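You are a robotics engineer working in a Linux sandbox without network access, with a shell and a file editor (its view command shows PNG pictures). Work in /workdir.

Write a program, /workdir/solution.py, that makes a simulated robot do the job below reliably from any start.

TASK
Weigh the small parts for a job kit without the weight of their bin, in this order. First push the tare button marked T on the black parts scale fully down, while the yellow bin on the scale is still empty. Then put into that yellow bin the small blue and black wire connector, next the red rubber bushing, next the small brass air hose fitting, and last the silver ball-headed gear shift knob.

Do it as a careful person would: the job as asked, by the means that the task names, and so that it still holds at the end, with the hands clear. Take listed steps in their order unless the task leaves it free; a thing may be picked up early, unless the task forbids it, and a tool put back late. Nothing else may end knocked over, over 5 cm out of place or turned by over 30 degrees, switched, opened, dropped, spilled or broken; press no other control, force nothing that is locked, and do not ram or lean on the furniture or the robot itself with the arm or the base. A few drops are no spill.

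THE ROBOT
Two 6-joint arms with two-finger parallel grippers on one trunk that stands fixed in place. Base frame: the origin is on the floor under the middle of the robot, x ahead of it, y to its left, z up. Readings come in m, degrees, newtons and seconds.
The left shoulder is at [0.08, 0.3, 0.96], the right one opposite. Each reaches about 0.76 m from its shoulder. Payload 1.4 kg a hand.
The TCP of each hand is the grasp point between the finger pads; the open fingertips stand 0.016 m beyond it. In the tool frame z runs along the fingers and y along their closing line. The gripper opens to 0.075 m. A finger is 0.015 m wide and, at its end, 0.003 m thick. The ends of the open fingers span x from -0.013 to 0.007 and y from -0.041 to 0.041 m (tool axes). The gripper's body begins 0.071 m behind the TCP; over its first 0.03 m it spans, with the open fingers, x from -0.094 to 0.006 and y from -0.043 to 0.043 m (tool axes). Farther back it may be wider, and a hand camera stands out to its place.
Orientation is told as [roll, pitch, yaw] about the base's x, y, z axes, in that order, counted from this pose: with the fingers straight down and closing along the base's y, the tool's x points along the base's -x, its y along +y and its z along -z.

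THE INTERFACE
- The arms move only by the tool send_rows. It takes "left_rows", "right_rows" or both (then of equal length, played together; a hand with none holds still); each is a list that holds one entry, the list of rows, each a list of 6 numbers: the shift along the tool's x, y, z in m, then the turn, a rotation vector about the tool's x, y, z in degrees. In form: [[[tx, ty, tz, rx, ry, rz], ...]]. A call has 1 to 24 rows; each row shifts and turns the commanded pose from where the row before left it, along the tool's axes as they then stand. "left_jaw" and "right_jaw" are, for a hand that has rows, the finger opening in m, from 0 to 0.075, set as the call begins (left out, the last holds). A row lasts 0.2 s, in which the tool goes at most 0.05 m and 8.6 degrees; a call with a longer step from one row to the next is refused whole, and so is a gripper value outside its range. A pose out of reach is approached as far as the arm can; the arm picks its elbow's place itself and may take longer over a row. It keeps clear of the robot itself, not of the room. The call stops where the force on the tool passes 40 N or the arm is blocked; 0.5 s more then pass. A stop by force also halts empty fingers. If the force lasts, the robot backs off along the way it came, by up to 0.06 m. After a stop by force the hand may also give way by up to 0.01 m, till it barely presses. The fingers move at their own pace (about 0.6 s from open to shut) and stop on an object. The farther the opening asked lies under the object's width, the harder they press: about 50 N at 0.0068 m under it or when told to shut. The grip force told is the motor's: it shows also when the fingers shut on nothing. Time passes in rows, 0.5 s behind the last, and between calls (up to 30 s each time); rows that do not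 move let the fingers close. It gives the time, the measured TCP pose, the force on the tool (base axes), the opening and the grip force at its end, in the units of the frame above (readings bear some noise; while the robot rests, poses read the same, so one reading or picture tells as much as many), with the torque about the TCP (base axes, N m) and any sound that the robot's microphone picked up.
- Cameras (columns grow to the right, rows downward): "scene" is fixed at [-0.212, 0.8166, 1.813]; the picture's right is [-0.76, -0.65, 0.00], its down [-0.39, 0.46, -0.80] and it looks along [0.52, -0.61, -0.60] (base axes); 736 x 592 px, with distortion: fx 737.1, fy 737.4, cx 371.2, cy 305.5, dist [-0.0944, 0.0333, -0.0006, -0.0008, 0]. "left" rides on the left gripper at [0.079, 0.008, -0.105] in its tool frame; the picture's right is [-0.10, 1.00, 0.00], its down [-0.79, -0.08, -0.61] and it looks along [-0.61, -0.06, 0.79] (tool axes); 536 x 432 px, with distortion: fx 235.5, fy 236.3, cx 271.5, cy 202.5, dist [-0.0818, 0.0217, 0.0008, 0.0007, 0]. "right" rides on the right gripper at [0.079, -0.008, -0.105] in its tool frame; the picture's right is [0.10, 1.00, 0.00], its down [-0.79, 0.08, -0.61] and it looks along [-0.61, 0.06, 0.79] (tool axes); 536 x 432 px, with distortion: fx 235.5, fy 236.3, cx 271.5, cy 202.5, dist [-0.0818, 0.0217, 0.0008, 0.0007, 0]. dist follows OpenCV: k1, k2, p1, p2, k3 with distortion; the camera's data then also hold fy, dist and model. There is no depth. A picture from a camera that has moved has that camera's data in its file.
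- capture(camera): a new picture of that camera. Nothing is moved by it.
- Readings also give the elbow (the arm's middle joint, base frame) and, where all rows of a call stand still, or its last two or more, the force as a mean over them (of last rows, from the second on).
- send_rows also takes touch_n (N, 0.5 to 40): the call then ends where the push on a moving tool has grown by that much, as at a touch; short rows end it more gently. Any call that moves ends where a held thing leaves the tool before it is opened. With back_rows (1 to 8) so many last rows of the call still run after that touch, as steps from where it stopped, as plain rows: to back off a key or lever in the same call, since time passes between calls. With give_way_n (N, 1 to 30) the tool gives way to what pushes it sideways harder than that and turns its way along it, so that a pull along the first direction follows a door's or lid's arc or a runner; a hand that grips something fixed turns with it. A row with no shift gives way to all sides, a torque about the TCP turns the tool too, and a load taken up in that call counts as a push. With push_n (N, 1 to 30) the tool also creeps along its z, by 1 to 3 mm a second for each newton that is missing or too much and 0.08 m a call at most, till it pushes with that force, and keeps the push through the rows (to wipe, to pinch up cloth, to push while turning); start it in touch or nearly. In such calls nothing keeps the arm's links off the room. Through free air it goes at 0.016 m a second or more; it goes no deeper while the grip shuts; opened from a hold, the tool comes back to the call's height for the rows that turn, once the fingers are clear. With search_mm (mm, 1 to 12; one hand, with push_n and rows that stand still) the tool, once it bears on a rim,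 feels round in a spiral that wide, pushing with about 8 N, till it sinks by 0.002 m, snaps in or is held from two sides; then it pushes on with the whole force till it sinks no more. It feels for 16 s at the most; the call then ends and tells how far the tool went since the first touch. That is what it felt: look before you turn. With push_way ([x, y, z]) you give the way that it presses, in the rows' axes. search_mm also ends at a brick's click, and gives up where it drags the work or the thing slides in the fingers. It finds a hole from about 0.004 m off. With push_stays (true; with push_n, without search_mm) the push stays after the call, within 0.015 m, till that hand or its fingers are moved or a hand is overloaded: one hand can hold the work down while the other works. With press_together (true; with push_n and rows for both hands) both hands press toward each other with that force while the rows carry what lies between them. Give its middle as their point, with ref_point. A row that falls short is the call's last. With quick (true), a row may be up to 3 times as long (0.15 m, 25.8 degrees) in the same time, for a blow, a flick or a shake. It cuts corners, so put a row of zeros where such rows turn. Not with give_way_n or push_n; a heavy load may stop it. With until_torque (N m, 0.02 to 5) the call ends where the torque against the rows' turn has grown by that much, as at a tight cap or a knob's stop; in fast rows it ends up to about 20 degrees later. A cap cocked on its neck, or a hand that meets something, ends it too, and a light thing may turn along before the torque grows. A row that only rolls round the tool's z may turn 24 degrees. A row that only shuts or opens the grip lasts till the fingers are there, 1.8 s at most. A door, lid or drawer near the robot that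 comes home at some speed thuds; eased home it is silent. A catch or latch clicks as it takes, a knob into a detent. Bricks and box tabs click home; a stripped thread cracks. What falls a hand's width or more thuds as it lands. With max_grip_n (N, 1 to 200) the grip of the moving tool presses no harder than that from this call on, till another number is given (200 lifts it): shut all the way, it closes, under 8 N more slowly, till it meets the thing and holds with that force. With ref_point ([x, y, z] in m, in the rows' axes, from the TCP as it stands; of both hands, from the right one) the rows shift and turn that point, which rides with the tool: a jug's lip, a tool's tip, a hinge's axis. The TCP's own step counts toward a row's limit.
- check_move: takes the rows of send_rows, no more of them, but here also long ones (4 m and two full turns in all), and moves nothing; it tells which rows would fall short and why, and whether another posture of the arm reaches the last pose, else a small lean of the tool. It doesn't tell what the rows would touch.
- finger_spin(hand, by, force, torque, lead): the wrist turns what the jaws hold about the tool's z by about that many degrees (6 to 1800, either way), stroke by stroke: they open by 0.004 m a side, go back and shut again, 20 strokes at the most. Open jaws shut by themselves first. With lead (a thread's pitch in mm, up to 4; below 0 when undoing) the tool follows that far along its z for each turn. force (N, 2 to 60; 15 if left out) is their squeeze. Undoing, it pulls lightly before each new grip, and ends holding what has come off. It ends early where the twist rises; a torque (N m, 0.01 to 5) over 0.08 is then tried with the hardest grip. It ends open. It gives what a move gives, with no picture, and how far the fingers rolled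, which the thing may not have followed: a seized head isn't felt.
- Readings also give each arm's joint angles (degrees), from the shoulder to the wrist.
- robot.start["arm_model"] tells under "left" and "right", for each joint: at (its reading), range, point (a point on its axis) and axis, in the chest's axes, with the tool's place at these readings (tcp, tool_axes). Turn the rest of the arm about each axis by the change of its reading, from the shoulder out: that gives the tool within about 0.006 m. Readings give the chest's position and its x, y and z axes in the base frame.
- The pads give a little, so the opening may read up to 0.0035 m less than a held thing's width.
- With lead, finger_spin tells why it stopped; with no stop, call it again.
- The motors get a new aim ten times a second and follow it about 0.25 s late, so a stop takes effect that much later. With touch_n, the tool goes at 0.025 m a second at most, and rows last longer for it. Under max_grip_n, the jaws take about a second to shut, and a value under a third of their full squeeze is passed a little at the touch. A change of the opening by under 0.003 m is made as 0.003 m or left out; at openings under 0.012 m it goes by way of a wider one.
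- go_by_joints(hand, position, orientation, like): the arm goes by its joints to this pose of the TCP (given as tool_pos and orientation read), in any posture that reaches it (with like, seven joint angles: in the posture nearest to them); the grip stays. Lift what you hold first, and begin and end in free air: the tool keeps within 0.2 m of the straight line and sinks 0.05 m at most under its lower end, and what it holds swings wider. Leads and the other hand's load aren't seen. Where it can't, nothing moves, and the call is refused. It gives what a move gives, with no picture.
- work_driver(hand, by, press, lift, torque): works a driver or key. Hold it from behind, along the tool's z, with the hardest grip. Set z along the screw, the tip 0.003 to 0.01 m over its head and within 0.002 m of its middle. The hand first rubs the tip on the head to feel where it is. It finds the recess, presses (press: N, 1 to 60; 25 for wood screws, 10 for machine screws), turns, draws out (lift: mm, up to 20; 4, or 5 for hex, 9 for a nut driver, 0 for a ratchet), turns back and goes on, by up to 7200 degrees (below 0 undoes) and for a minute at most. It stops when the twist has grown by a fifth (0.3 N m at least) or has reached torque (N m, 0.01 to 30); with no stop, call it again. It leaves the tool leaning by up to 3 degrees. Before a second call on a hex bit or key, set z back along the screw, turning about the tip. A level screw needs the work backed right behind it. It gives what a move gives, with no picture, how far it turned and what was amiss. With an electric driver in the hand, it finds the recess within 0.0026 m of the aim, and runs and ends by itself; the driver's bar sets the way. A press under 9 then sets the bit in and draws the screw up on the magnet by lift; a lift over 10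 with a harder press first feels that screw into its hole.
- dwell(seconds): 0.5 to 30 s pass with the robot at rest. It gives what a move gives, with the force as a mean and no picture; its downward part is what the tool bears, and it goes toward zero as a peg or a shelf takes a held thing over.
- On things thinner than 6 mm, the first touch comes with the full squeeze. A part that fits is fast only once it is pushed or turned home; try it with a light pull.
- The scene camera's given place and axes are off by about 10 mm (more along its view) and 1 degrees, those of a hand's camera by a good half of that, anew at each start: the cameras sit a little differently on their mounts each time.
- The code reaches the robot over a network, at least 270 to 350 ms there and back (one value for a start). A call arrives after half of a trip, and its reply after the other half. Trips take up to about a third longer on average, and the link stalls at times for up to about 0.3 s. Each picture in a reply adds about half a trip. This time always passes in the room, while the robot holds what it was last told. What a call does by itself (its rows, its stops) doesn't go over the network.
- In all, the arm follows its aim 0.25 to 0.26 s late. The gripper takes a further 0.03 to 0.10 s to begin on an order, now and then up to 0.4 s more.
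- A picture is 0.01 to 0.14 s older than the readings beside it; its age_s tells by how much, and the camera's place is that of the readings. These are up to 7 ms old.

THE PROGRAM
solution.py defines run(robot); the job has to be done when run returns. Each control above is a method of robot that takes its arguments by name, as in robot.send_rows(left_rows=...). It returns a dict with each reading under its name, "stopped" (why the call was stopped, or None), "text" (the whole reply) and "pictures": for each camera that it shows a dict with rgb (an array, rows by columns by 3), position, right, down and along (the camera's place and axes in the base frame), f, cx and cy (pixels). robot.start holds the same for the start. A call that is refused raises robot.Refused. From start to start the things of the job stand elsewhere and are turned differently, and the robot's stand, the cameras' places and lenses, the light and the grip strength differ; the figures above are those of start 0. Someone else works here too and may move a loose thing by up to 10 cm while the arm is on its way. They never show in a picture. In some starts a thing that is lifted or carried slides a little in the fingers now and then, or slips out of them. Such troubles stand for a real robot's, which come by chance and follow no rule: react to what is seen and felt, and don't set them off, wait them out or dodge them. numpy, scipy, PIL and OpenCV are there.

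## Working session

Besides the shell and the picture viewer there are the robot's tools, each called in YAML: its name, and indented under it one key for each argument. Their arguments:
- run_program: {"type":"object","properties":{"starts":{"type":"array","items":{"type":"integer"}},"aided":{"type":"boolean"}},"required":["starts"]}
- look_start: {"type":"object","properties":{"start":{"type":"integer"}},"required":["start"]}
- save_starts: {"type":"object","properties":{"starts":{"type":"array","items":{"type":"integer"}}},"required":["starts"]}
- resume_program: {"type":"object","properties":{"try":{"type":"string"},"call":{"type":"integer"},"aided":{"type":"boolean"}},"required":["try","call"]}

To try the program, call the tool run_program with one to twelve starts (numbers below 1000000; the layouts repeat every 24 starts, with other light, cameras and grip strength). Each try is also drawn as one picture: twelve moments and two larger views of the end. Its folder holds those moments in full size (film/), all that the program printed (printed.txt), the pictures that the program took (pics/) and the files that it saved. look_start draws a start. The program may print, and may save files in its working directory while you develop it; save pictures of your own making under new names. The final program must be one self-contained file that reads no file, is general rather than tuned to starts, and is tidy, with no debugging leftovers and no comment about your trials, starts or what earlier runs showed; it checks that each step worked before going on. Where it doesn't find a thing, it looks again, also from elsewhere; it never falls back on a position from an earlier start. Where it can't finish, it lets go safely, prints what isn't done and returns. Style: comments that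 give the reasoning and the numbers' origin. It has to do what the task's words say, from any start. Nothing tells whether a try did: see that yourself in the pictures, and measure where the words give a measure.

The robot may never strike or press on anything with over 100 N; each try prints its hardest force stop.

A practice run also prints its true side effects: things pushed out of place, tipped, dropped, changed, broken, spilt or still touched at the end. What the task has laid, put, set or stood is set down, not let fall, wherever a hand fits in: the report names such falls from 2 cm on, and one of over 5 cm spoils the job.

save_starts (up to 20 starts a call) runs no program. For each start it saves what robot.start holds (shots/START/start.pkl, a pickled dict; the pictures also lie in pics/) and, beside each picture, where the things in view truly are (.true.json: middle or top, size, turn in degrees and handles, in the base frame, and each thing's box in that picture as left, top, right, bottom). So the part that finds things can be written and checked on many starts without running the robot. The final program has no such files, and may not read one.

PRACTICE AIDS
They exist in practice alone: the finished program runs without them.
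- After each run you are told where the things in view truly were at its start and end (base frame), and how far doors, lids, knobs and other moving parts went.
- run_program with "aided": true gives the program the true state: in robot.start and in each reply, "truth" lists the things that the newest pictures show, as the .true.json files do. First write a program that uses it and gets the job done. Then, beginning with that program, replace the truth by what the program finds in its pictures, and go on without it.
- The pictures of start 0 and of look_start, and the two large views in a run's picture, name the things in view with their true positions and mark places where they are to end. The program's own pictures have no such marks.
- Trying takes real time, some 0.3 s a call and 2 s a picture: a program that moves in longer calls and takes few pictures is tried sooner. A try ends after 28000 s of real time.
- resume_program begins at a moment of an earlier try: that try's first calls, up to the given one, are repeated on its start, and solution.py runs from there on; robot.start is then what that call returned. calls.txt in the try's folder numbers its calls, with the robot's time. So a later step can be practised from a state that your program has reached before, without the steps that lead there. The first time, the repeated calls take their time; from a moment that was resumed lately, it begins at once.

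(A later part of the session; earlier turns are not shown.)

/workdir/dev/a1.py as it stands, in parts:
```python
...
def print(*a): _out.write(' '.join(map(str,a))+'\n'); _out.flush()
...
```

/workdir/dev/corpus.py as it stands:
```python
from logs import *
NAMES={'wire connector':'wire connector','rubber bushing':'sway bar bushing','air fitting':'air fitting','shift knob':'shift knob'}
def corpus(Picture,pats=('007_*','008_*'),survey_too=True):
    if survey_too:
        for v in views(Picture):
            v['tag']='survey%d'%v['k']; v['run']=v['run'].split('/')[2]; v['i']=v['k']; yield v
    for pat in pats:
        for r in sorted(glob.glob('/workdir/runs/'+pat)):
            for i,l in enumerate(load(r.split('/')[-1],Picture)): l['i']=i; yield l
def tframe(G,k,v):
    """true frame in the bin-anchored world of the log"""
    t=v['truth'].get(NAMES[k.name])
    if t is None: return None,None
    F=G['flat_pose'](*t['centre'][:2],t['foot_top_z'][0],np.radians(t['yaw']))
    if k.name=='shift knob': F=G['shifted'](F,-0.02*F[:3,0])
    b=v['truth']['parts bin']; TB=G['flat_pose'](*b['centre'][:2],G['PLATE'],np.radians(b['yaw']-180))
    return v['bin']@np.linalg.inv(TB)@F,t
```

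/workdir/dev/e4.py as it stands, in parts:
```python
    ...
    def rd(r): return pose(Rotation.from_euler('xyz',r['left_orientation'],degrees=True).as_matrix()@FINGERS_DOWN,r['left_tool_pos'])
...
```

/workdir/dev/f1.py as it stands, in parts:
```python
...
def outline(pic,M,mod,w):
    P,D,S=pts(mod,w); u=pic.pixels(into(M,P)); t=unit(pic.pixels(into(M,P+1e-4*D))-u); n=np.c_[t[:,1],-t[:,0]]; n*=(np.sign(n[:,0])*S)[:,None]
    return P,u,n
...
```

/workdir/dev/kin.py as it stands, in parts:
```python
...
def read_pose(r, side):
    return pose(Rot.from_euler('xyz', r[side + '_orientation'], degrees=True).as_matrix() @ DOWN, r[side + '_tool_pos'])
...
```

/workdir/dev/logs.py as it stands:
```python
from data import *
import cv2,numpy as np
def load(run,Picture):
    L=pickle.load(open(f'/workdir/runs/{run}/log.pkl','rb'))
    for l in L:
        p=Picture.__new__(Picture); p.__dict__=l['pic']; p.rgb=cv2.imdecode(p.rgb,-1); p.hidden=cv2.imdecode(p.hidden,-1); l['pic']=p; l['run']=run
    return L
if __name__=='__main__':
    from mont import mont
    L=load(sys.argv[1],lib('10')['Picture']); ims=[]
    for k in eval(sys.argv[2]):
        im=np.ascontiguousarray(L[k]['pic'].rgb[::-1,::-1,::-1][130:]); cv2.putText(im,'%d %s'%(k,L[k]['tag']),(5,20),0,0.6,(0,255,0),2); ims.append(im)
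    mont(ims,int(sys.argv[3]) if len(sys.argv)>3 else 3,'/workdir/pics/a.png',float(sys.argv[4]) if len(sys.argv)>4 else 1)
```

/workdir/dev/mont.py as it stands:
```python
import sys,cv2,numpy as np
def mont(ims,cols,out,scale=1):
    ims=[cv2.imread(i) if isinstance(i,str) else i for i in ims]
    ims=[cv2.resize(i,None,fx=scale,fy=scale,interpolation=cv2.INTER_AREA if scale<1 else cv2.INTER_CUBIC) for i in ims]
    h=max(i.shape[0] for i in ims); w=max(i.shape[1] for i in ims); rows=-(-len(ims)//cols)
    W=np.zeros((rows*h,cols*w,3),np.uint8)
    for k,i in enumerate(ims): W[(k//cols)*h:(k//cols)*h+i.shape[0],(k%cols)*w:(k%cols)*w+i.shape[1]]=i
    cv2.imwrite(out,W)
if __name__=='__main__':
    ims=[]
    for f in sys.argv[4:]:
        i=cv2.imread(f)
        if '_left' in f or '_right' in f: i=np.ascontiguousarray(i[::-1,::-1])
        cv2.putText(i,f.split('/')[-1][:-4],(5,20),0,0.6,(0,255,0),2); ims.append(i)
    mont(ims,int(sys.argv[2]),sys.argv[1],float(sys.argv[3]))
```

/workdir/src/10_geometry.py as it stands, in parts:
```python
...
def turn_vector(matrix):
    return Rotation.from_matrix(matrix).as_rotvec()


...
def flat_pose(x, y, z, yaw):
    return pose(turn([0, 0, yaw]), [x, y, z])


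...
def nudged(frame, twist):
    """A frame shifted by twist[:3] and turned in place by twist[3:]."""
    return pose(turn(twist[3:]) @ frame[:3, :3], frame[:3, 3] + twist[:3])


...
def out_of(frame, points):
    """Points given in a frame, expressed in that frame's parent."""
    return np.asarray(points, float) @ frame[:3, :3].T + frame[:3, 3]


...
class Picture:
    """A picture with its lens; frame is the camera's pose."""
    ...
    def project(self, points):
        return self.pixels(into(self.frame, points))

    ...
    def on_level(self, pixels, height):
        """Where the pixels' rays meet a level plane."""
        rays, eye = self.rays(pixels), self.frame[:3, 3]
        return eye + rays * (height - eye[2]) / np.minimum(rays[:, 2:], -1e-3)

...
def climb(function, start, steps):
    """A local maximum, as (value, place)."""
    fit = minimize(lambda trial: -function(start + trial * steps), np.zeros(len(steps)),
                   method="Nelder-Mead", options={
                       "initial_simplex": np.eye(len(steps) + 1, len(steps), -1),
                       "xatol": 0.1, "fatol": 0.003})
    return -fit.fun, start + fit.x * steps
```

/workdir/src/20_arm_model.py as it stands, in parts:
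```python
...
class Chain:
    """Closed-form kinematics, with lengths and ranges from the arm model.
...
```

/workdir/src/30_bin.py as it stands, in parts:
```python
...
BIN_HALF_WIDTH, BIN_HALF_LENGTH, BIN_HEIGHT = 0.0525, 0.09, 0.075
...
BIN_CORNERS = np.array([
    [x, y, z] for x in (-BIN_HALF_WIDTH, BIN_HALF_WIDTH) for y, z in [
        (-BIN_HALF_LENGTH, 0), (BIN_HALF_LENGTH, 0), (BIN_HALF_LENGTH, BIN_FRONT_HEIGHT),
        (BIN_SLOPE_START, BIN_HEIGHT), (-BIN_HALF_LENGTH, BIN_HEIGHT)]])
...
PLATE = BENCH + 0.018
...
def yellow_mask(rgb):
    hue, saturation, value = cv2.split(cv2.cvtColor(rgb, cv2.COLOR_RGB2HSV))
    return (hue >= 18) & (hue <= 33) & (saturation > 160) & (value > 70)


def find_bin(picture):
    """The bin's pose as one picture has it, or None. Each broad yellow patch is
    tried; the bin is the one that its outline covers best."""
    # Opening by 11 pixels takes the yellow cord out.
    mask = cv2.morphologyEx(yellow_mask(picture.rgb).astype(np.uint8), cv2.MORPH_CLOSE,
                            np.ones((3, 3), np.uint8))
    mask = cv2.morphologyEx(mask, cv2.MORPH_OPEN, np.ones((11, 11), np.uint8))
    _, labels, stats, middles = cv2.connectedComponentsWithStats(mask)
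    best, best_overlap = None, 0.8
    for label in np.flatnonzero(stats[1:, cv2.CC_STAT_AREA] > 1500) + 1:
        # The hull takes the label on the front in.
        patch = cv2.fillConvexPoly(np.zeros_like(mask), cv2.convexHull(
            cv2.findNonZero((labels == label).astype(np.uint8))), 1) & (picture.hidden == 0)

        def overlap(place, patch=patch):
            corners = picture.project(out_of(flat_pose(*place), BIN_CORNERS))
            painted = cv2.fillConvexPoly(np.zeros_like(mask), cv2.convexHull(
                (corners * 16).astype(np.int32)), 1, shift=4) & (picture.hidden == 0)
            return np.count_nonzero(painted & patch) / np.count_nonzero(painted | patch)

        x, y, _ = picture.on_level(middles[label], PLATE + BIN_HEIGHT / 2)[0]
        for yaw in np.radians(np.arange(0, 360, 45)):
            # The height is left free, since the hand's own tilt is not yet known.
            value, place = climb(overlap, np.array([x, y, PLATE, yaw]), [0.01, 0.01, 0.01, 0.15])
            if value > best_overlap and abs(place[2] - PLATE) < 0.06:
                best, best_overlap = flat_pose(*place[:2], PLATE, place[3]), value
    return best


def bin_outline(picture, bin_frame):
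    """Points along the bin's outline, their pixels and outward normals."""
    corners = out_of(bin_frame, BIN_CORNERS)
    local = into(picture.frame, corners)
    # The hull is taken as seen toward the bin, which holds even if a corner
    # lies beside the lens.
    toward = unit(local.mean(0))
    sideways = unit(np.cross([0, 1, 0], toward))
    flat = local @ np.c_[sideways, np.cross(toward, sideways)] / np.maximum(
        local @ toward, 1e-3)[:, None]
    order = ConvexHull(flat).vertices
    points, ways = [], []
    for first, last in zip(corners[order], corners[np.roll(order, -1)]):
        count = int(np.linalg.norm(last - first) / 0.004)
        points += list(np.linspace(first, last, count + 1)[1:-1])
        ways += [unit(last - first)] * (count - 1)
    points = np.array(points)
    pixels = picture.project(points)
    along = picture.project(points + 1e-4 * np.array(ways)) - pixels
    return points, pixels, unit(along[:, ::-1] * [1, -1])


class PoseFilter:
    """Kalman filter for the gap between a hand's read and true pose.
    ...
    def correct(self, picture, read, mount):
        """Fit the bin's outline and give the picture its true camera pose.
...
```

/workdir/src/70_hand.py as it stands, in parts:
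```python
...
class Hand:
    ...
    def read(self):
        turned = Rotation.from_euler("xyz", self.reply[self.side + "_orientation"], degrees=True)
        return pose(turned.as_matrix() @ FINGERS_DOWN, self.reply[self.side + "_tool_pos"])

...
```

```bash
cd /workdir; ls -la runs/009_start7 runs/009_start7/pics | head -40; cat runs/009_start7/calls.txt | tail -12; cat runs/009_start7/printed.txt | head; cat dev/e4.py; cat runs/008_start7/out.txt | tail -40
```

```text
runs/009_start7:
total 1528
drwxr-xr-x  4 agent agent    4096 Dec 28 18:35 .
drwxr-xr-x 25 agent agent    4096 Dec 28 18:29 ..
-rw-r--r--  1 agent agent    2202 Jan  1  1970 calls.txt
drwxr-xr-x  2 agent agent    4096 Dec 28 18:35 film
-rw-r--r--  1 agent agent 1531189 Jan  1  1970 film.png
drwxr-xr-x  2 agent agent    4096 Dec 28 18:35 pics
-rw-r--r--  1 agent agent     505 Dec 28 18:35 printed.txt
-rw-r--r--  1 agent agent    5818 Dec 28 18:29 solution.py

runs/009_start7/pics:
total 1856
drwxr-xr-x 2 agent agent   4096 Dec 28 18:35 .
drwxr-xr-x 4 agent agent   4096 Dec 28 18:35 ..
-rw-r--r-- 1 agent agent    276 Jan  1  1970 128_left.json
-rw-r--r-- 1 agent agent 370260 Jan  1  1970 128_left.png
-rw-r--r-- 1 agent agent    277 Jan  1  1970 131_left.json
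-rw-r--r-- 1 agent agent 369172 Jan  1  1970 131_left.png
-rw-r--r-- 1 agent agent    276 Jan  1  1970 133_left.json
-rw-r--r-- 1 agent agent 372557 Jan  1  1970 133_left.png
-rw-r--r-- 1 agent agent    276 Jan  1  1970 135_left.json
-rw-r--r-- 1 agent agent 373305 Jan  1  1970 135_left.png
-rw-r--r-- 1 agent agent    274 Jan  1  1970 137_left.json
-rw-r--r-- 1 agent agent 376232 Jan  1  1970 137_left.png
100 205.3 s capture
101 209.8 s send_rows
102 211.2 s dwell
103 211.5 s capture
104 217.6 s dwell
105 218.0 s capture
106 219.3 s send_rows
107 219.7 s capture
108 221.0 s send_rows
109 221.3 s capture
110 222.8 s send_rows
111 223.2 s capture
start 211.2 None [0.6055, 0.0911, 0.9913] 0.0329 26.9 (array([-11.,  13.,  11.]), 3)
dwell 217.6 None [0.6055, 0.0911, 0.9919] 0.0329 27.0 (array([-12.,  13.,  11.]), 3)
0 219.3 None [0.6054, 0.087, 0.9985] 0.0329 26.6 (array([-12.,  14.,  11.]), 4)
1 221.0 None [0.6044, 0.077, 1.0096] 0.034 0.1 (array([ 48., -39.,   8.]), 63)
2 222.8 stopped in row 1 (left hand): the held thing left the tool; the commanded pose is now the measured one [0.6068, 0.0752, 1.0149] 0.0 0.0 (array([ 53., -37.,   9.]), 61)
def run(robot):
    def rd(r): return pose(Rotation.from_euler('xyz',r['left_orientation'],degrees=True).as_matrix()@FINGERS_DOWN,r['left_tool_pos'])
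    def show(r,tag):
        T={t['name']:t for t in robot.capture(camera='left')['truth']}.get('shift knob'); R=rd(r)
        print(tag,r['clock'],r['stopped'],r['left_tool_pos'],r['left_width'],r['left_finger_force'],T and ((into(R,T['centre'])*1000).round(),T['tilt']))
        return R
    R=show(robot.dwell(seconds=0.5),'start'); R=show(robot.dwell(seconds=5),'dwell')
    for i in range(9):
        r=robot.send_rows(left_rows=[[[*map(float,R[:3,:3].T@[0,-0.008,0.003]),0,0,-3]]]); R=show(r,i)
        if r['stopped']: break
   before [11.0, 7.0, 27.0] after [12.0, 12.0, 17.0] tilt 0 bin [0.0, 0.0, 38.0] -180.0
air fitting grasp 0.9 w11 h-5 t42 r1 room26 cpu 9 clock 8.4
   hover 0.06
   lower 0.06 err [-0.2, 0.4, 1.4] [0.  0.1 0.1] lag [3.3, -2.0, -1.3] [-0.1  0.  -0.1]
   look 18 hover air fitting 23
   lower 0.025 err [-3.1, 1.5, -3.9] [0.1 0.6 0.4] lag [0.3, -0.5, -5.2] [-0.   0.6  0.3]
   look 19 hover air fitting 18
   lower 0.008 err [-0.9, -0.3, -2.8] [0.3 0.4 0.1] lag [-0.6, -0.8, -8.0] [0.2 1.1 0.4]
   lower 0 err [0.6, 0.5, -0.6] [ 0.1  0.1 -0.1] lag [-0.0, -0.2, -8.6] [0.3 1.1 0.3]
   width 0.0154 26.2
   look 20 lifted air fitting 0
   width 0.0154 in hand [-4.7, -0.1, 13.0] exp [-0.3, -0.6, 9.1]
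   release 3.7 fall 10 h-57 t54 r25 room16 [19.5, 48.4, 25.3]
   hover 0.086
   look 21 over air fitting 106
   width 0.0154 in hand [-7.9, 1.1, 11.3]
   lower 0.069 err [1.5, 3.1, 1.6] [-0.1 -0.2  0.6] lag [3.0, -1.4, -3.3] [-0.1 -0.2 -0.3]
   lower 0.043 err [-0.9, 3.7, -2.2] [0.2 0.4 0.5] lag [2.1, 2.3, -5.5] [0.1 0.2 0.2]
   lower 0.017 err [-1.6, 1.0, -4.1] [0.3 0.7 0. ] lag [0.5, 3.3, -9.6] [0.4 0.9 0.3]
   lower 0.0 err [-0.3, -1.1, 4.5] [-0.3 -0.5 -0.2] lag [0.3, 2.2, -5.1] [0.  0.4 0.1]
   view h-32 t61 r75 room15 [-66.1, 175.2, 260.0] cpu 1
   look 22 inspect air fitting 136
   before [20.0, 41.0, 25.0] after [28.0, 39.0, 22.0] tilt 0 bin [0.0, 0.0, 37.0] -180.0
shift knob grasp 1.5 w32 h-26 t53 r9 room48 cpu 4 clock 186.5
   hover 0.073
   lower 0.06 err [0.7, -1.0, -2.9] [0.3 0.1 0.1] lag [-0.9, 1.2, 2.4] [-0.4  0.1  0.3]
   look 23 hover shift knob 133
   lower 0.025 err [1.7, 0.6, -8.3] [0.6 0.6 0. ] lag [0.9, 1.8, -5.9] [0.2 0.7 0.3]
   look 24 hover shift knob 124
   lower 0.008 err [-0.0, -1.0, 0.1] [-0.  -0.2 -0.1] lag [0.8, 0.8, -5.8] [0.2 0.5 0.2]
   lower 0 err [0.0, -0.0, 0.1] [ 0.  -0.1  0. ] lag [0.9, 0.8, -5.7] [0.2 0.4 0.2]
   width 0.0329 26.3
   look 25 lifted shift knob 94
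   width 0.0329 in hand [-5.4, 16.6, 20.1] exp [-4.4, 17.2, 18.5]
   release 5.0 fall 20 h-43 t49 r-45 room20 [-7.6, 60.2, 38.4]
   TEXT clock: 212.2 | left_tool_pos: [0.5928, 0.0487, 1.044] | left_orientation: [-23.0, -53.7, -6.5] | left_ft_force: [-0.9, -0.5, 0.4] | left_wrist_torque: [0.04, 0.04, -0.03] | left_width: 0.0 | left_finger_force: 0.1 | left_joint angles: [21.6, 33.3, 0.0, 63.4, 26.9, 79.4, 9.0] | left_elbow: [0.213, 0.2391, 1.181] | right_tool_pos: [0.4222, -0.2976, 1.1272] | right_orientation: [-0.2, -32.8, 0.4] | right_ft_force: [-0.7, 
INTERRUPTED stopped in row 5 (left hand): the held thing left the tool; the commanded pose is now the measured one
   look 26 lost shift knob 75
   look 27 search shift knob 134
   now [0.617, 0.056, 0.943] 97
```

```bash
cd /workdir; cat runs/008_start2/out.txt | head -90
```

```text
left mount 0.9444444444444444
   look 0 lookout 127
   look 1 park 141
right mount 1.0
   look 2 lookout 136
   look 3 park 143
press h30 t32 r0 room24
   look 4 button 119
   lower 0.035 err [-2.6, -1.6, -4.9] [-0.3  1.  -0.2] lag [-0.7, 2.6, -6.3] [-0.3  0.7  0.1]
   look 5 button 121
   lower 0.015 err [-0.6, -2.0, -1.1] [-0.2  0.4 -0.2] lag [-1.3, 0.7, -7.5] [-0.5  1.1 -0.1]
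   lower 0.006 err [2.0, 0.7, 2.3] [ 0.3 -0.5  0. ] lag [0.6, 1.3, -5.2] [-0.2  0.6 -0.1]
   tip [-1.4, 0.3, -0.5] [4.1, 2.7, 8.9]
   look 6 pressed 90
   button 0.002
   look 7 tared 122
wire connector grasp 2.4 w8 h26 t43 r1 room57 cpu 4 clock 32.8
   hover 0.06
   lower 0.06 err [-0.3, -0.4, 0.5] [-0.   0.2  0.1] lag [-1.0, -1.4, 6.4] [ 0.1 -0.6  0.1]
   look 8 hover wire connector 165
   lower 0.025 err [2.2, -0.8, -11.9] [-0.4  1.4 -0.1] lag [1.2, -2.2, -5.5] [-0.2  0.8  0. ]
   look 9 hover wire connector 150
   lower 0.008 err [0.8, 0.6, 3.1] [ 0.1 -0.4  0. ] lag [1.9, -1.6, -2.4] [-0.2  0.3  0.1]
   lower 0 err [-0.3, 1.3, 0.6] [ 0.  -0.1 -0. ] lag [1.6, -0.3, -1.9] [-0.2  0.2  0.1]
   width 0.0067 27.1
   look 10 lifted wire connector 161
   width 0.0067 in hand [-5.6, -10.3, 27.6] exp [-5.4, -10.9, 27.2]
   release 9.1 fall 28 h29 t51 r23 room4 [8.8, -34.8, 43.2]
   hover 0.073
   look 11 over wire connector 0
   width 0.0067 in hand [15.1, -21.1, 32.0]
   lower 0.058 err [0.1, 1.1, 4.7] [ 0.4 -0.8 -0. ] lag [-0.0, 1.2, -5.8] [-0.   0.3 -0.1]
   lower 0.036 err [1.3, -0.1, 0.0] [0.  0.1 0. ] lag [1.2, 1.1, -5.8] [-0.   0.5 -0.1]
   lower 0.015 err [-0.7, 0.3, 1.3] [ 0.1 -0.   0.2] lag [0.5, 1.5, -4.5] [0.1 0.4 0.1]
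   lower 0.0 err [0.6, -0.5, -4.0] [-0.2  0.3  0.1] lag [1.1, 1.0, -8.5] [-0.2  0.8  0.2]
   view h46 t55 r-98 room13 [-52.5, -107.2, 260.0] cpu 0
   look 12 inspect wire connector 130
   before [6.0, -39.0, 47.0] after [11.0, -23.0, 20.0] tilt 0 bin [0.0, 0.0, 38.0] 180.0
rubber bushing grasp 1.5 w33 h19 t43 r0 room58 cpu 3 clock 76.0
   hover 0.06
   lower 0.06 err [-0.2, 1.3, 0.7] [-0.2 -0.1  0.3] lag [-0.3, -1.5, 5.0] [ 0.3 -0.6 -0.5]
   look 13 hover rubber bushing 127
   lower 0.025 err [1.9, -0.0, -9.1] [-0.5  0.9  0.3] lag [1.6, -1.6, -4.1] [-0.2  0.3 -0.2]
   look 14 hover rubber bushing 127
   lower 0.008 err [-0.1, 1.3, 0.7] [-0.1 -0.1  0.5] lag [1.5, -0.3, -3.4] [-0.2  0.2  0.3]
   lower 0 err [-0.7, 0.8, 0.5] [ 0.1 -0.1  0.1] lag [0.9, 0.5, -3.0] [-0.1  0.1  0.4]
   width 0.0266 27.6
   look 15 lifted rubber bushing 108
   width 0.0266 in hand [6.8, -0.4, 15.3] exp [6.6, 0.6, 14.6]
   release 6.8 fall 23 h29 t59 r11 room5 [15.2, 1.3, 40.0]
   hover 0.069
   look 16 over rubber bushing 70
   width 0.0266 in hand [6.7, -1.2, 12.0]
   lower 0.055 err [0.2, 2.1, -0.0] [ 0.4 -0.   0.1] lag [-0.9, 4.5, -1.1] [0.6 0.3 0.5]
   lower 0.034 err [0.2, -1.1, -2.1] [-0.5  0.  -0.1] lag [-0.7, 3.4, -3.2] [0.2 0.3 0.4]
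   lower 0.014 err [0.1, -1.6, -1.7] [-0.4  0.1 -0.1] lag [-0.6, 1.8, -5.0] [-0.2  0.4  0.3]
   lower 0.0 err [0.7, -0.7, -5.0] [-0.5  0.1 -0.1] lag [0.1, 1.2, -10.0] [-0.7  0.5  0.1]
   view h29 t54 r-100 room19 [-81.7, -102.3, 234.4] cpu 0
   look 17 inspect rubber bushing 115
   before [12.0, 0.0, 50.0] after [15.0, -3.0, 17.0] tilt 0 bin [0.0, 0.0, 38.0] 180.0
air fitting grasp 1.0 w11 h-1 t38 r-2 room24 cpu 10 clock 8.7
   hover 0.06
   lower 0.06 err [0.7, -0.4, 1.9] [ 0.1 -0.3  0.2] lag [3.9, -2.5, -1.4] [ 0.1 -0.4  0.5]
   look 18 hover air fitting 88
   lower 0.025 err [-2.3, 0.2, -3.8] [ 0.   0.8 -0.3] lag [1.6, -2.3, -5.2] [0.1 0.4 0.2]
   look 19 hover air fitting 61
   lower 0.008 err [-1.5, 0.3, -3.1] [-0.   0.5 -0. ] lag [0.2, -2.0, -8.4] [0.1 0.9 0.1]
   lower 0 err [-0.5, 0.3, 0.2] [-0.1  0.  -0. ] lag [-0.4, -1.7, -8.2] [0.  0.9 0.1]
   width 0.0155 28.7
   look 20 lifted air fitting 58
   width 0.0155 in hand [-1.8, -2.1, 9.3] exp [-0.4, 0.0, 9.1]
   release 3.8 fall 10 h-11 t51 r-25 room14 [23.1, 43.7, 25.9]
   hover 0.088
   look 21 over air fitting 72
   width 0.0155 in hand [-0.6, -0.3, 8.1]
   lower 0.07 err [-0.8, -0.3, 2.4] [-0.1 -0.  -0.3] lag [2.7, -3.7, -1.0] [-0.5 -0.2 -0.3]
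   lower 0.044 err [-1.5, 1.8, -1.8] [0.4 0.5 0.1] lag [1.2, -1.9, -2.8] [-0.   0.3 -0.1]
   lower 0.018 err [0.0, 1.2, -2.5] [0.3 0.  0.1] lag [1.3, -0.7, -5.3] [ 0.3  0.4 -0.1]
   lower 0.0 err [0.1, 0.9, -1.6] [0.3 0.1 0.1] lag [1.3, 0.2, -7.0] [0.6 0.5 0.1]
   view h-23 t58 r73 room12 [-86.1, 162.8, 262.1] cpu 1
   look 22 inspect air fitting 104
   before [23.0, 42.0, 29.0] after [28.0, 35.0, 22.0] tilt 0 bin [0.0, 0.0, 37.0] 180.0
shift knob grasp 0.9 w32 h-52 t35 r4 room40 cpu 5 clock 171.1
   hover 0.06
   lower 0.06 err [0.8, -0.9, 5.1] [ 0.1 -0.9  0. ] lag [-0.4, 0.5, 10.3] [-0.6 -1.1  0.2]
   look 23 hover shift knob 113
   lower 0.025 err [2.1, -0.5, -13.1] [ 0.4  1.4 -0.3] lag [1.7, -0.0, -2.8] [-0.2  0.4 -0.1]
   look 24 hover shift knob 104
   lower 0.008 err [0.3, 0.3, 1.5] [ 0.2 -0.2 -0.1] lag [2.0, 0.3, -1.3] [ 0.   0.2 -0.1]
   lower 0 err [0.6, 1.5, -0.8] [ 0.2 -0.   0.1] lag [2.6, 1.8, -2.1] [0.2 0.2 0. ]
```

```bash
cd /workdir; grep -h "button " runs/00[78]_*/out.txt | grep -v look; grep -h "tip" runs/00[78]_*/out.txt
python - <<'E'
import re
p='/workdir/src/30_bin.py'; s=open(p).read()
old=s[s.index("        x, y, _ = picture.on_level(middles[label]"):s.index("def bin_outline")]
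new='''        x, y, _ = picture.on_level(middles[label], PLATE + BIN_HEIGHT / 2)[0]
        for yaw in np.radians(np.arange(0, 360, 45)):
            # The height is left free, since the hand's own tilt is not yet known.
            place = np.array([x, y, PLATE, yaw])
            for _ in range(3):  # a climb may stall on a ridge, so it is begun anew
                value, place = climb(overlap, place, np.array([0.015, 0.015, 0.015, 0.2]))
            if value > best_overlap and abs(place[2] - PLATE) < 0.06:
                best, best_overlap = flat_pose(*place[:2], PLATE, place[3]), value
    return best


'''
open(p,'w').write(s.replace(old,new))
E
cd dev; python t4.py | cut -c1-90
```

```text
   button 0.002
   button 0.002
   button 0.002
   button 0.002
   button 0.002
   button 0.002
   button 0.002
   button 0.002
   tip [-0.6, 1.0, -1.1] [4.3, 2.8, 7.8]
   tip [0.0, 1.3, -0.2] [3.8, 0.9, 9.6]
   tip [-0.6, -0.7, -1.4] [5.6, 2.6, 11.3]
   tip [0.8, 1.2, -0.8] [-2.2, -2.0, 3.5]
   tip [0.0, 0.8, 0.2] [3.4, 2.4, 8.3]
   tip [-1.4, 0.3, -0.5] [4.1, 2.7, 8.9]
   tip [-0.0, 1.2, -1.7] [4.2, 0.5, 7.7]
   tip [-0.6, 0.5, -1.5] [4.0, 1.6, 10.5]
007_start0 [-2.7 -5.7 -2.1] [0.5 5.8 1.7] 0.2s | [ 1.  -0.5] 47 [-0.5  0.5] 47 [-0.5  0.5]
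007_start3 [-12.9 -23.8  -3.8] [-2.6  7.7  4.4] 0.2s | [ 0.5 -0. ] 46 [ 0. -0.] 47 [1.  0.
008_start1 [  2.1  17.4 -11.3] [ 1.6 -5.1 -4.1] 0.2s | [-0.5 -0. ] 48 [0. 1.] 46 [-1. -0.]
008_start10 [13.6  9.4 15.5] [-4.5 10.4 -3.5] 0.2s | [ 0.5 -1.5] 47 [ 0.5 -2. ] 47 [ 0.5 -
008_start12 [ 9.2 -1.1  3.1] [-2.7 -3.6 -0.1] 0.2s | [ 2. -3.] 48 [-0. -0.] 46 [-0.   0.5]
008_start13 [-2.6  0.3 -6.4] [-1.6  3.3  1.3] 0.2s | [-0.   0.5] 47 [-0.   0.5] 47 [-0.5 -
008_start15 [ -5.4 -14.6   2.3] [-5.4 -1.8  1.5] 0.2s | [-0. -0.] 47 [-0.  1.] 46 [-0.5 -0
008_start2 [ -2.7 -10.   -3.8] [ 54.2  -7.8 -77.3] 0.2s | [-0.5 -0. ] 47 [-1. -0.] 46 [-1.
008_start5 [  0.2 -14.4  -0.1] [12.8  3.8 -2.7] 0.2s | [ 0.  -0.5] 47 [-1.  -1.5] 47 [ 0. 
008_start7 [-6.3 -4.7 -0.8] [ 4.6  4.7 -2.3] 0.2s | [ 0.5 -0.5] 47 [-0.5 -0. ] 47 [-0.5  0
```

```bash
cd /workdir/dev; cat > g10.py <<'E'
from corpus import *; G=lib('50'); globals().update(G)
import json
from kin import read_pose
from mont import mont
ims=[]
for run,side in [('008_start2','right'),('008_start10','left'),('008_start1','left')]:
    r='../runs/'+run; L=load(run,Picture); st=pickle.load(open('../shots/%s/start.pkl'%run.split('start')[1],'rb')); B=L[0]['bin']
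    f=[f for f in sorted(glob.glob(r+'/pics/*_%s.json'%side)) if not f.endswith('000_%s.json'%side)][1]; d=json.load(open(f)); l=[l for l in L if l['side']==side][0]
    told=np.linalg.inv(read_pose(st,side))@Picture(st['pictures'][side]).frame; d=dict(st['pictures'][side],**{k:d[k] for k in('position','right','down','along')}); d['rgb']=l['pic'].rgb
    p=Picture(d); rd=p.frame@np.linalg.inv(told); p.frame=rd@l['mount']; p.hidden=l['pic'].hidden; F=find_bin(p)
    mask = cv2.morphologyEx(yellow_mask(p.rgb).astype(np.uint8), cv2.MORPH_CLOSE,np.ones((3, 3), np.uint8)); mask = cv2.morphologyEx(mask, cv2.MORPH_OPEN, np.ones((11, 11), np.uint8))
    im=p.rgb[...,::-1].copy(); cv2.drawContours(im,cv2.findContours(mask,cv2.RETR_LIST,cv2.CHAIN_APPROX_NONE)[0],-1,(255,0,0),1)
    cv2.polylines(im,[cv2.convexHull(p.project(out_of(F,BIN_CORNERS)).astype(np.int32))],True,(0,0,255),1)
    ims.append(np.ascontiguousarray(im[::-1,::-1][150:]))
mont(ims,2,'/workdir/pics/a.png',1.3)
E
python g10.py
```

```text
(no output)
```

View /workdir/pics/a.png

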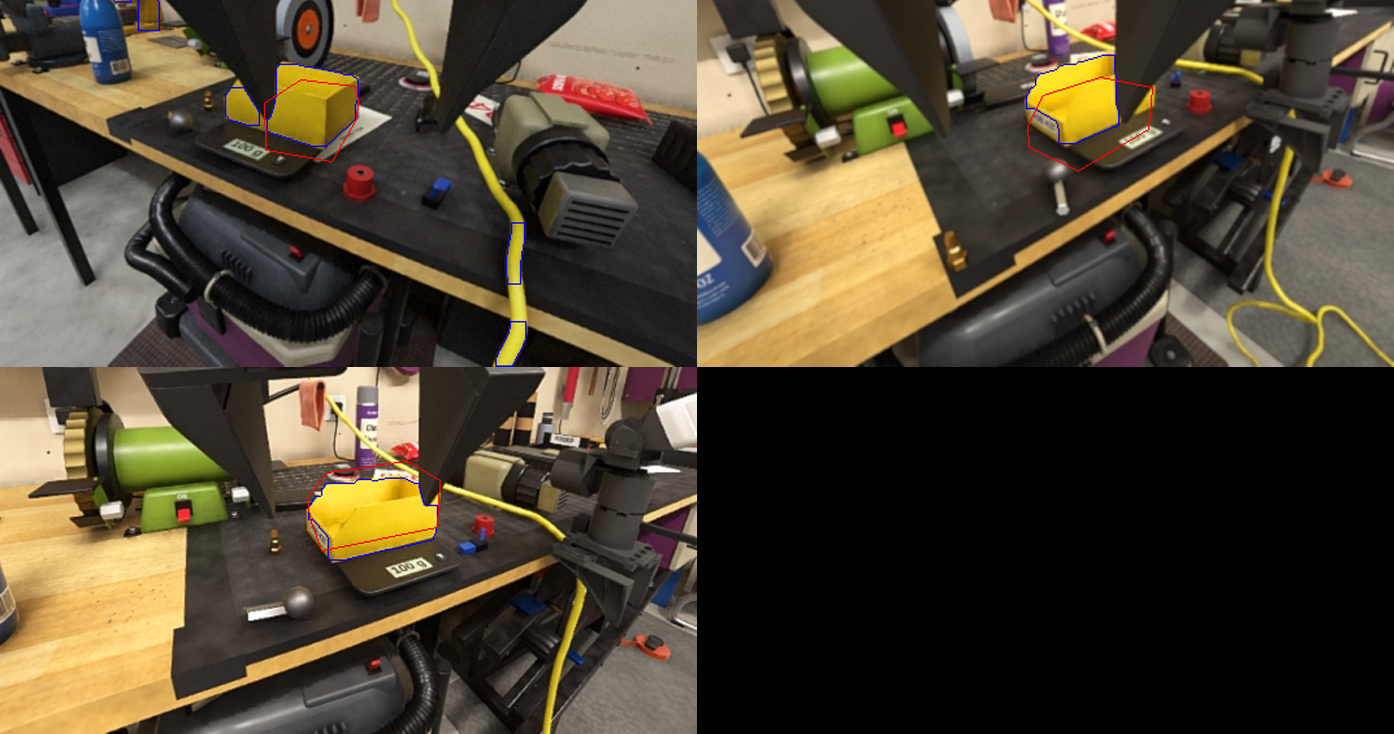

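```bash
cd /workdir; python - <<'E'
p='/workdir/src/30_bin.py'; s=open(p).read()
old=s[s.index("def find_bin(picture):"):s.index("def bin_outline")]
new='''def guess_bin(picture):
    """Rough poses of the bin, one for each broad yellow patch that fits its outline."""
    # The holes are the label on the front; opening by 11 pixels takes the cord out.
    mask = ndimage.binary_fill_holes(yellow_mask(picture.rgb)) & (picture.hidden == 0)
    mask = cv2.morphologyEx(mask.astype(np.uint8), cv2.MORPH_OPEN, np.ones((11, 11), np.uint8))
    _, _, stats, middles = cv2.connectedComponentsWithStats(mask)
    guesses = []
    for middle in middles[1:][stats[1:, cv2.CC_STAT_AREA] > 1000]:
        # A finger may cut the bin in two, so all the yellow nearby counts.
        patch = mask & cv2.circle(np.zeros_like(mask), middle.astype(int).tolist(), 100, 1, -1)

        def overlap(place, patch=patch):
            corners = picture.project(out_of(flat_pose(*place), BIN_CORNERS))
            painted = cv2.fillConvexPoly(np.zeros_like(mask), cv2.convexHull(
                (corners * 16).astype(np.int32)), 1, shift=4) & (picture.hidden == 0)
            return np.count_nonzero(painted & patch) / np.count_nonzero(painted | patch)

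        # The height is left free, since the hand's own tilt is not yet known.
        x, y, _ = picture.on_level(middle, PLATE + BIN_HEIGHT / 2)[0]
        value, place = max((climb(overlap, np.array([x, y, PLATE, yaw]), [0.015] * 3 + [0.2])
                            for yaw in np.radians(np.arange(0, 360, 30))), key=lambda fit: fit[0])
        if value > 0.7 and abs(place[2] - PLATE) < 0.06:
            guesses.append(flat_pose(*place[:2], PLATE, place[3]))
    return guesses


'''
s=s.replace(old,new)
s+='''

def locate_bin(shots):
    """The bin's frame that agrees best with all (hand, picture, read) shots, or None."""
    best, most = None, 0
    for guess in [guess for _, picture, _ in shots for guess in guess_bin(picture)]:
        # Each round moves the bin to where the hands' filters would have it.
        for _ in range(6):
            slide, agreeing = np.zeros(6), 0
            for hand, picture, read in shots:
                trial = PoseFilter(hand.chain, guess)
                agreeing += trial.correct(picture, read, hand.mount)
                slide[[0, 1, 5]] += trial.state[trial.BIN_SLIDE] / len(shots)
            guess = nudged(guess, -slide)
        if agreeing > most:
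            best, most = guess, agreeing
    return best
'''
open(p,'w').write(s)
E
cd dev; cat > t4.py <<'E'
from corpus import *; G=lib('50'); globals().update(G)
import json,time
from types import SimpleNamespace as NS
from kin import read_pose
np.set_printoptions(precision=1,suppress=True,linewidth=170)
for r in sorted(glob.glob('../runs/00[78]_*')):
    run=r.split('/')[-1]; L=load(run,Picture); st=pickle.load(open('../shots/%s/start.pkl'%run.split('start')[1],'rb')); B=L[0]['bin']; o=[]; shots=[]
    err=lambda F: None if F is None else np.r_[(F[:2,3]-B[:2,3])*1000,np.degrees(turn_vector(F[:3,:3])[2])]
    for side in('left','right'):
        f=[f for f in sorted(glob.glob(r+'/pics/*_%s.json'%side)) if not f.endswith('000_%s.json'%side)][1]; d=json.load(open(f)); l=[l for l in L if l['side']==side][0]
        told=np.linalg.inv(read_pose(st,side))@Picture(st['pictures'][side]).frame; d=dict(st['pictures'][side],**{k:d[k] for k in('position','right','down','along')}); d['rgb']=l['pic'].rgb
        p=Picture(d); rd=p.frame@np.linalg.inv(told); p.frame=rd@l['mount']; p.hidden=l['pic'].hidden; o.append([str(err(F)) for F in guess_bin(p)]); shots.append((NS(chain=Chain(st,side),mount=l['mount']),p,rd))
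    t0=time.time(); F=locate_bin(shots)
    print(run,*o,'->',err(F),[PoseFilter(h.chain,F).correct(p,rd,h.mount) for h,p,rd in shots],'%.1fs'%(time.time()-t0))
E
python t4.py
```

```text
007_start0 ['[ 0.8 -8.7 -2.3]'] ['[4.8 9.4 1.3]'] -> [ 1.3  0.7 -0.4] [np.int64(127), np.int64(136)] 1.0s
007_start3 ['[-15.4 -15.4  -3.6]'] ['[-0.4  8.8  4.6]'] -> [ 0.8 -2.2 -0.6] [np.int64(111), np.int64(138)] 1.0s
008_start1 ['[ 8.9 14.2 -9.9]'] ['[12.3 -0.6 -4.2]'] -> [  4.2 -10.2  -1.9] [np.int64(125), np.int64(128)] 1.0s
008_start10 ['[22.9  7.2 16. ]'] ['[ 3.4 15.6 -4.3]'] -> [ 1.4 16.7  2.6] [np.int64(96), np.int64(133)] 0.8s
008_start12 ['[11.5  1.1  2.5]'] ['[ 4.2 -1.  -0.3]'] -> [1.8 2.7 1. ] [np.int64(119), np.int64(145)] 0.9s
008_start13 ['[ 2.6 -4.2 -6.3]'] ['[1.2 5.8 1.5]'] -> [ 2.4 -5.1 -1.4] [np.int64(131), np.int64(125)] 0.9s
008_start15 ['[  1.3 -20.    2.9]'] ['[0.9 3.5 0.5]'] -> [-0.6 -1.8 -0.3] [np.int64(118), np.int64(137)] 0.9s
008_start2 ['[  4.8 -11.8  -3.9]'] ['[ 5.5 12.7 -4.1]'] -> [ 0.2 -3.3 -1.2] [np.int64(127), np.int64(137)] 1.2s
008_start5 ['[ 10.6 -18.5  -1.2]'] ['[32.4 15.7 -3.6]'] -> [-0.2 -2.1 -1.4] [np.int64(107), np.int64(83)] 1.0s
008_start7 ['[-4.5 -1.6 -0.1]'] ['[ 7.9  5.8 -2.9]'] -> [ 0.9 -1.  -1. ] [np.int64(131), np.int64(132)] 1.0s
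```

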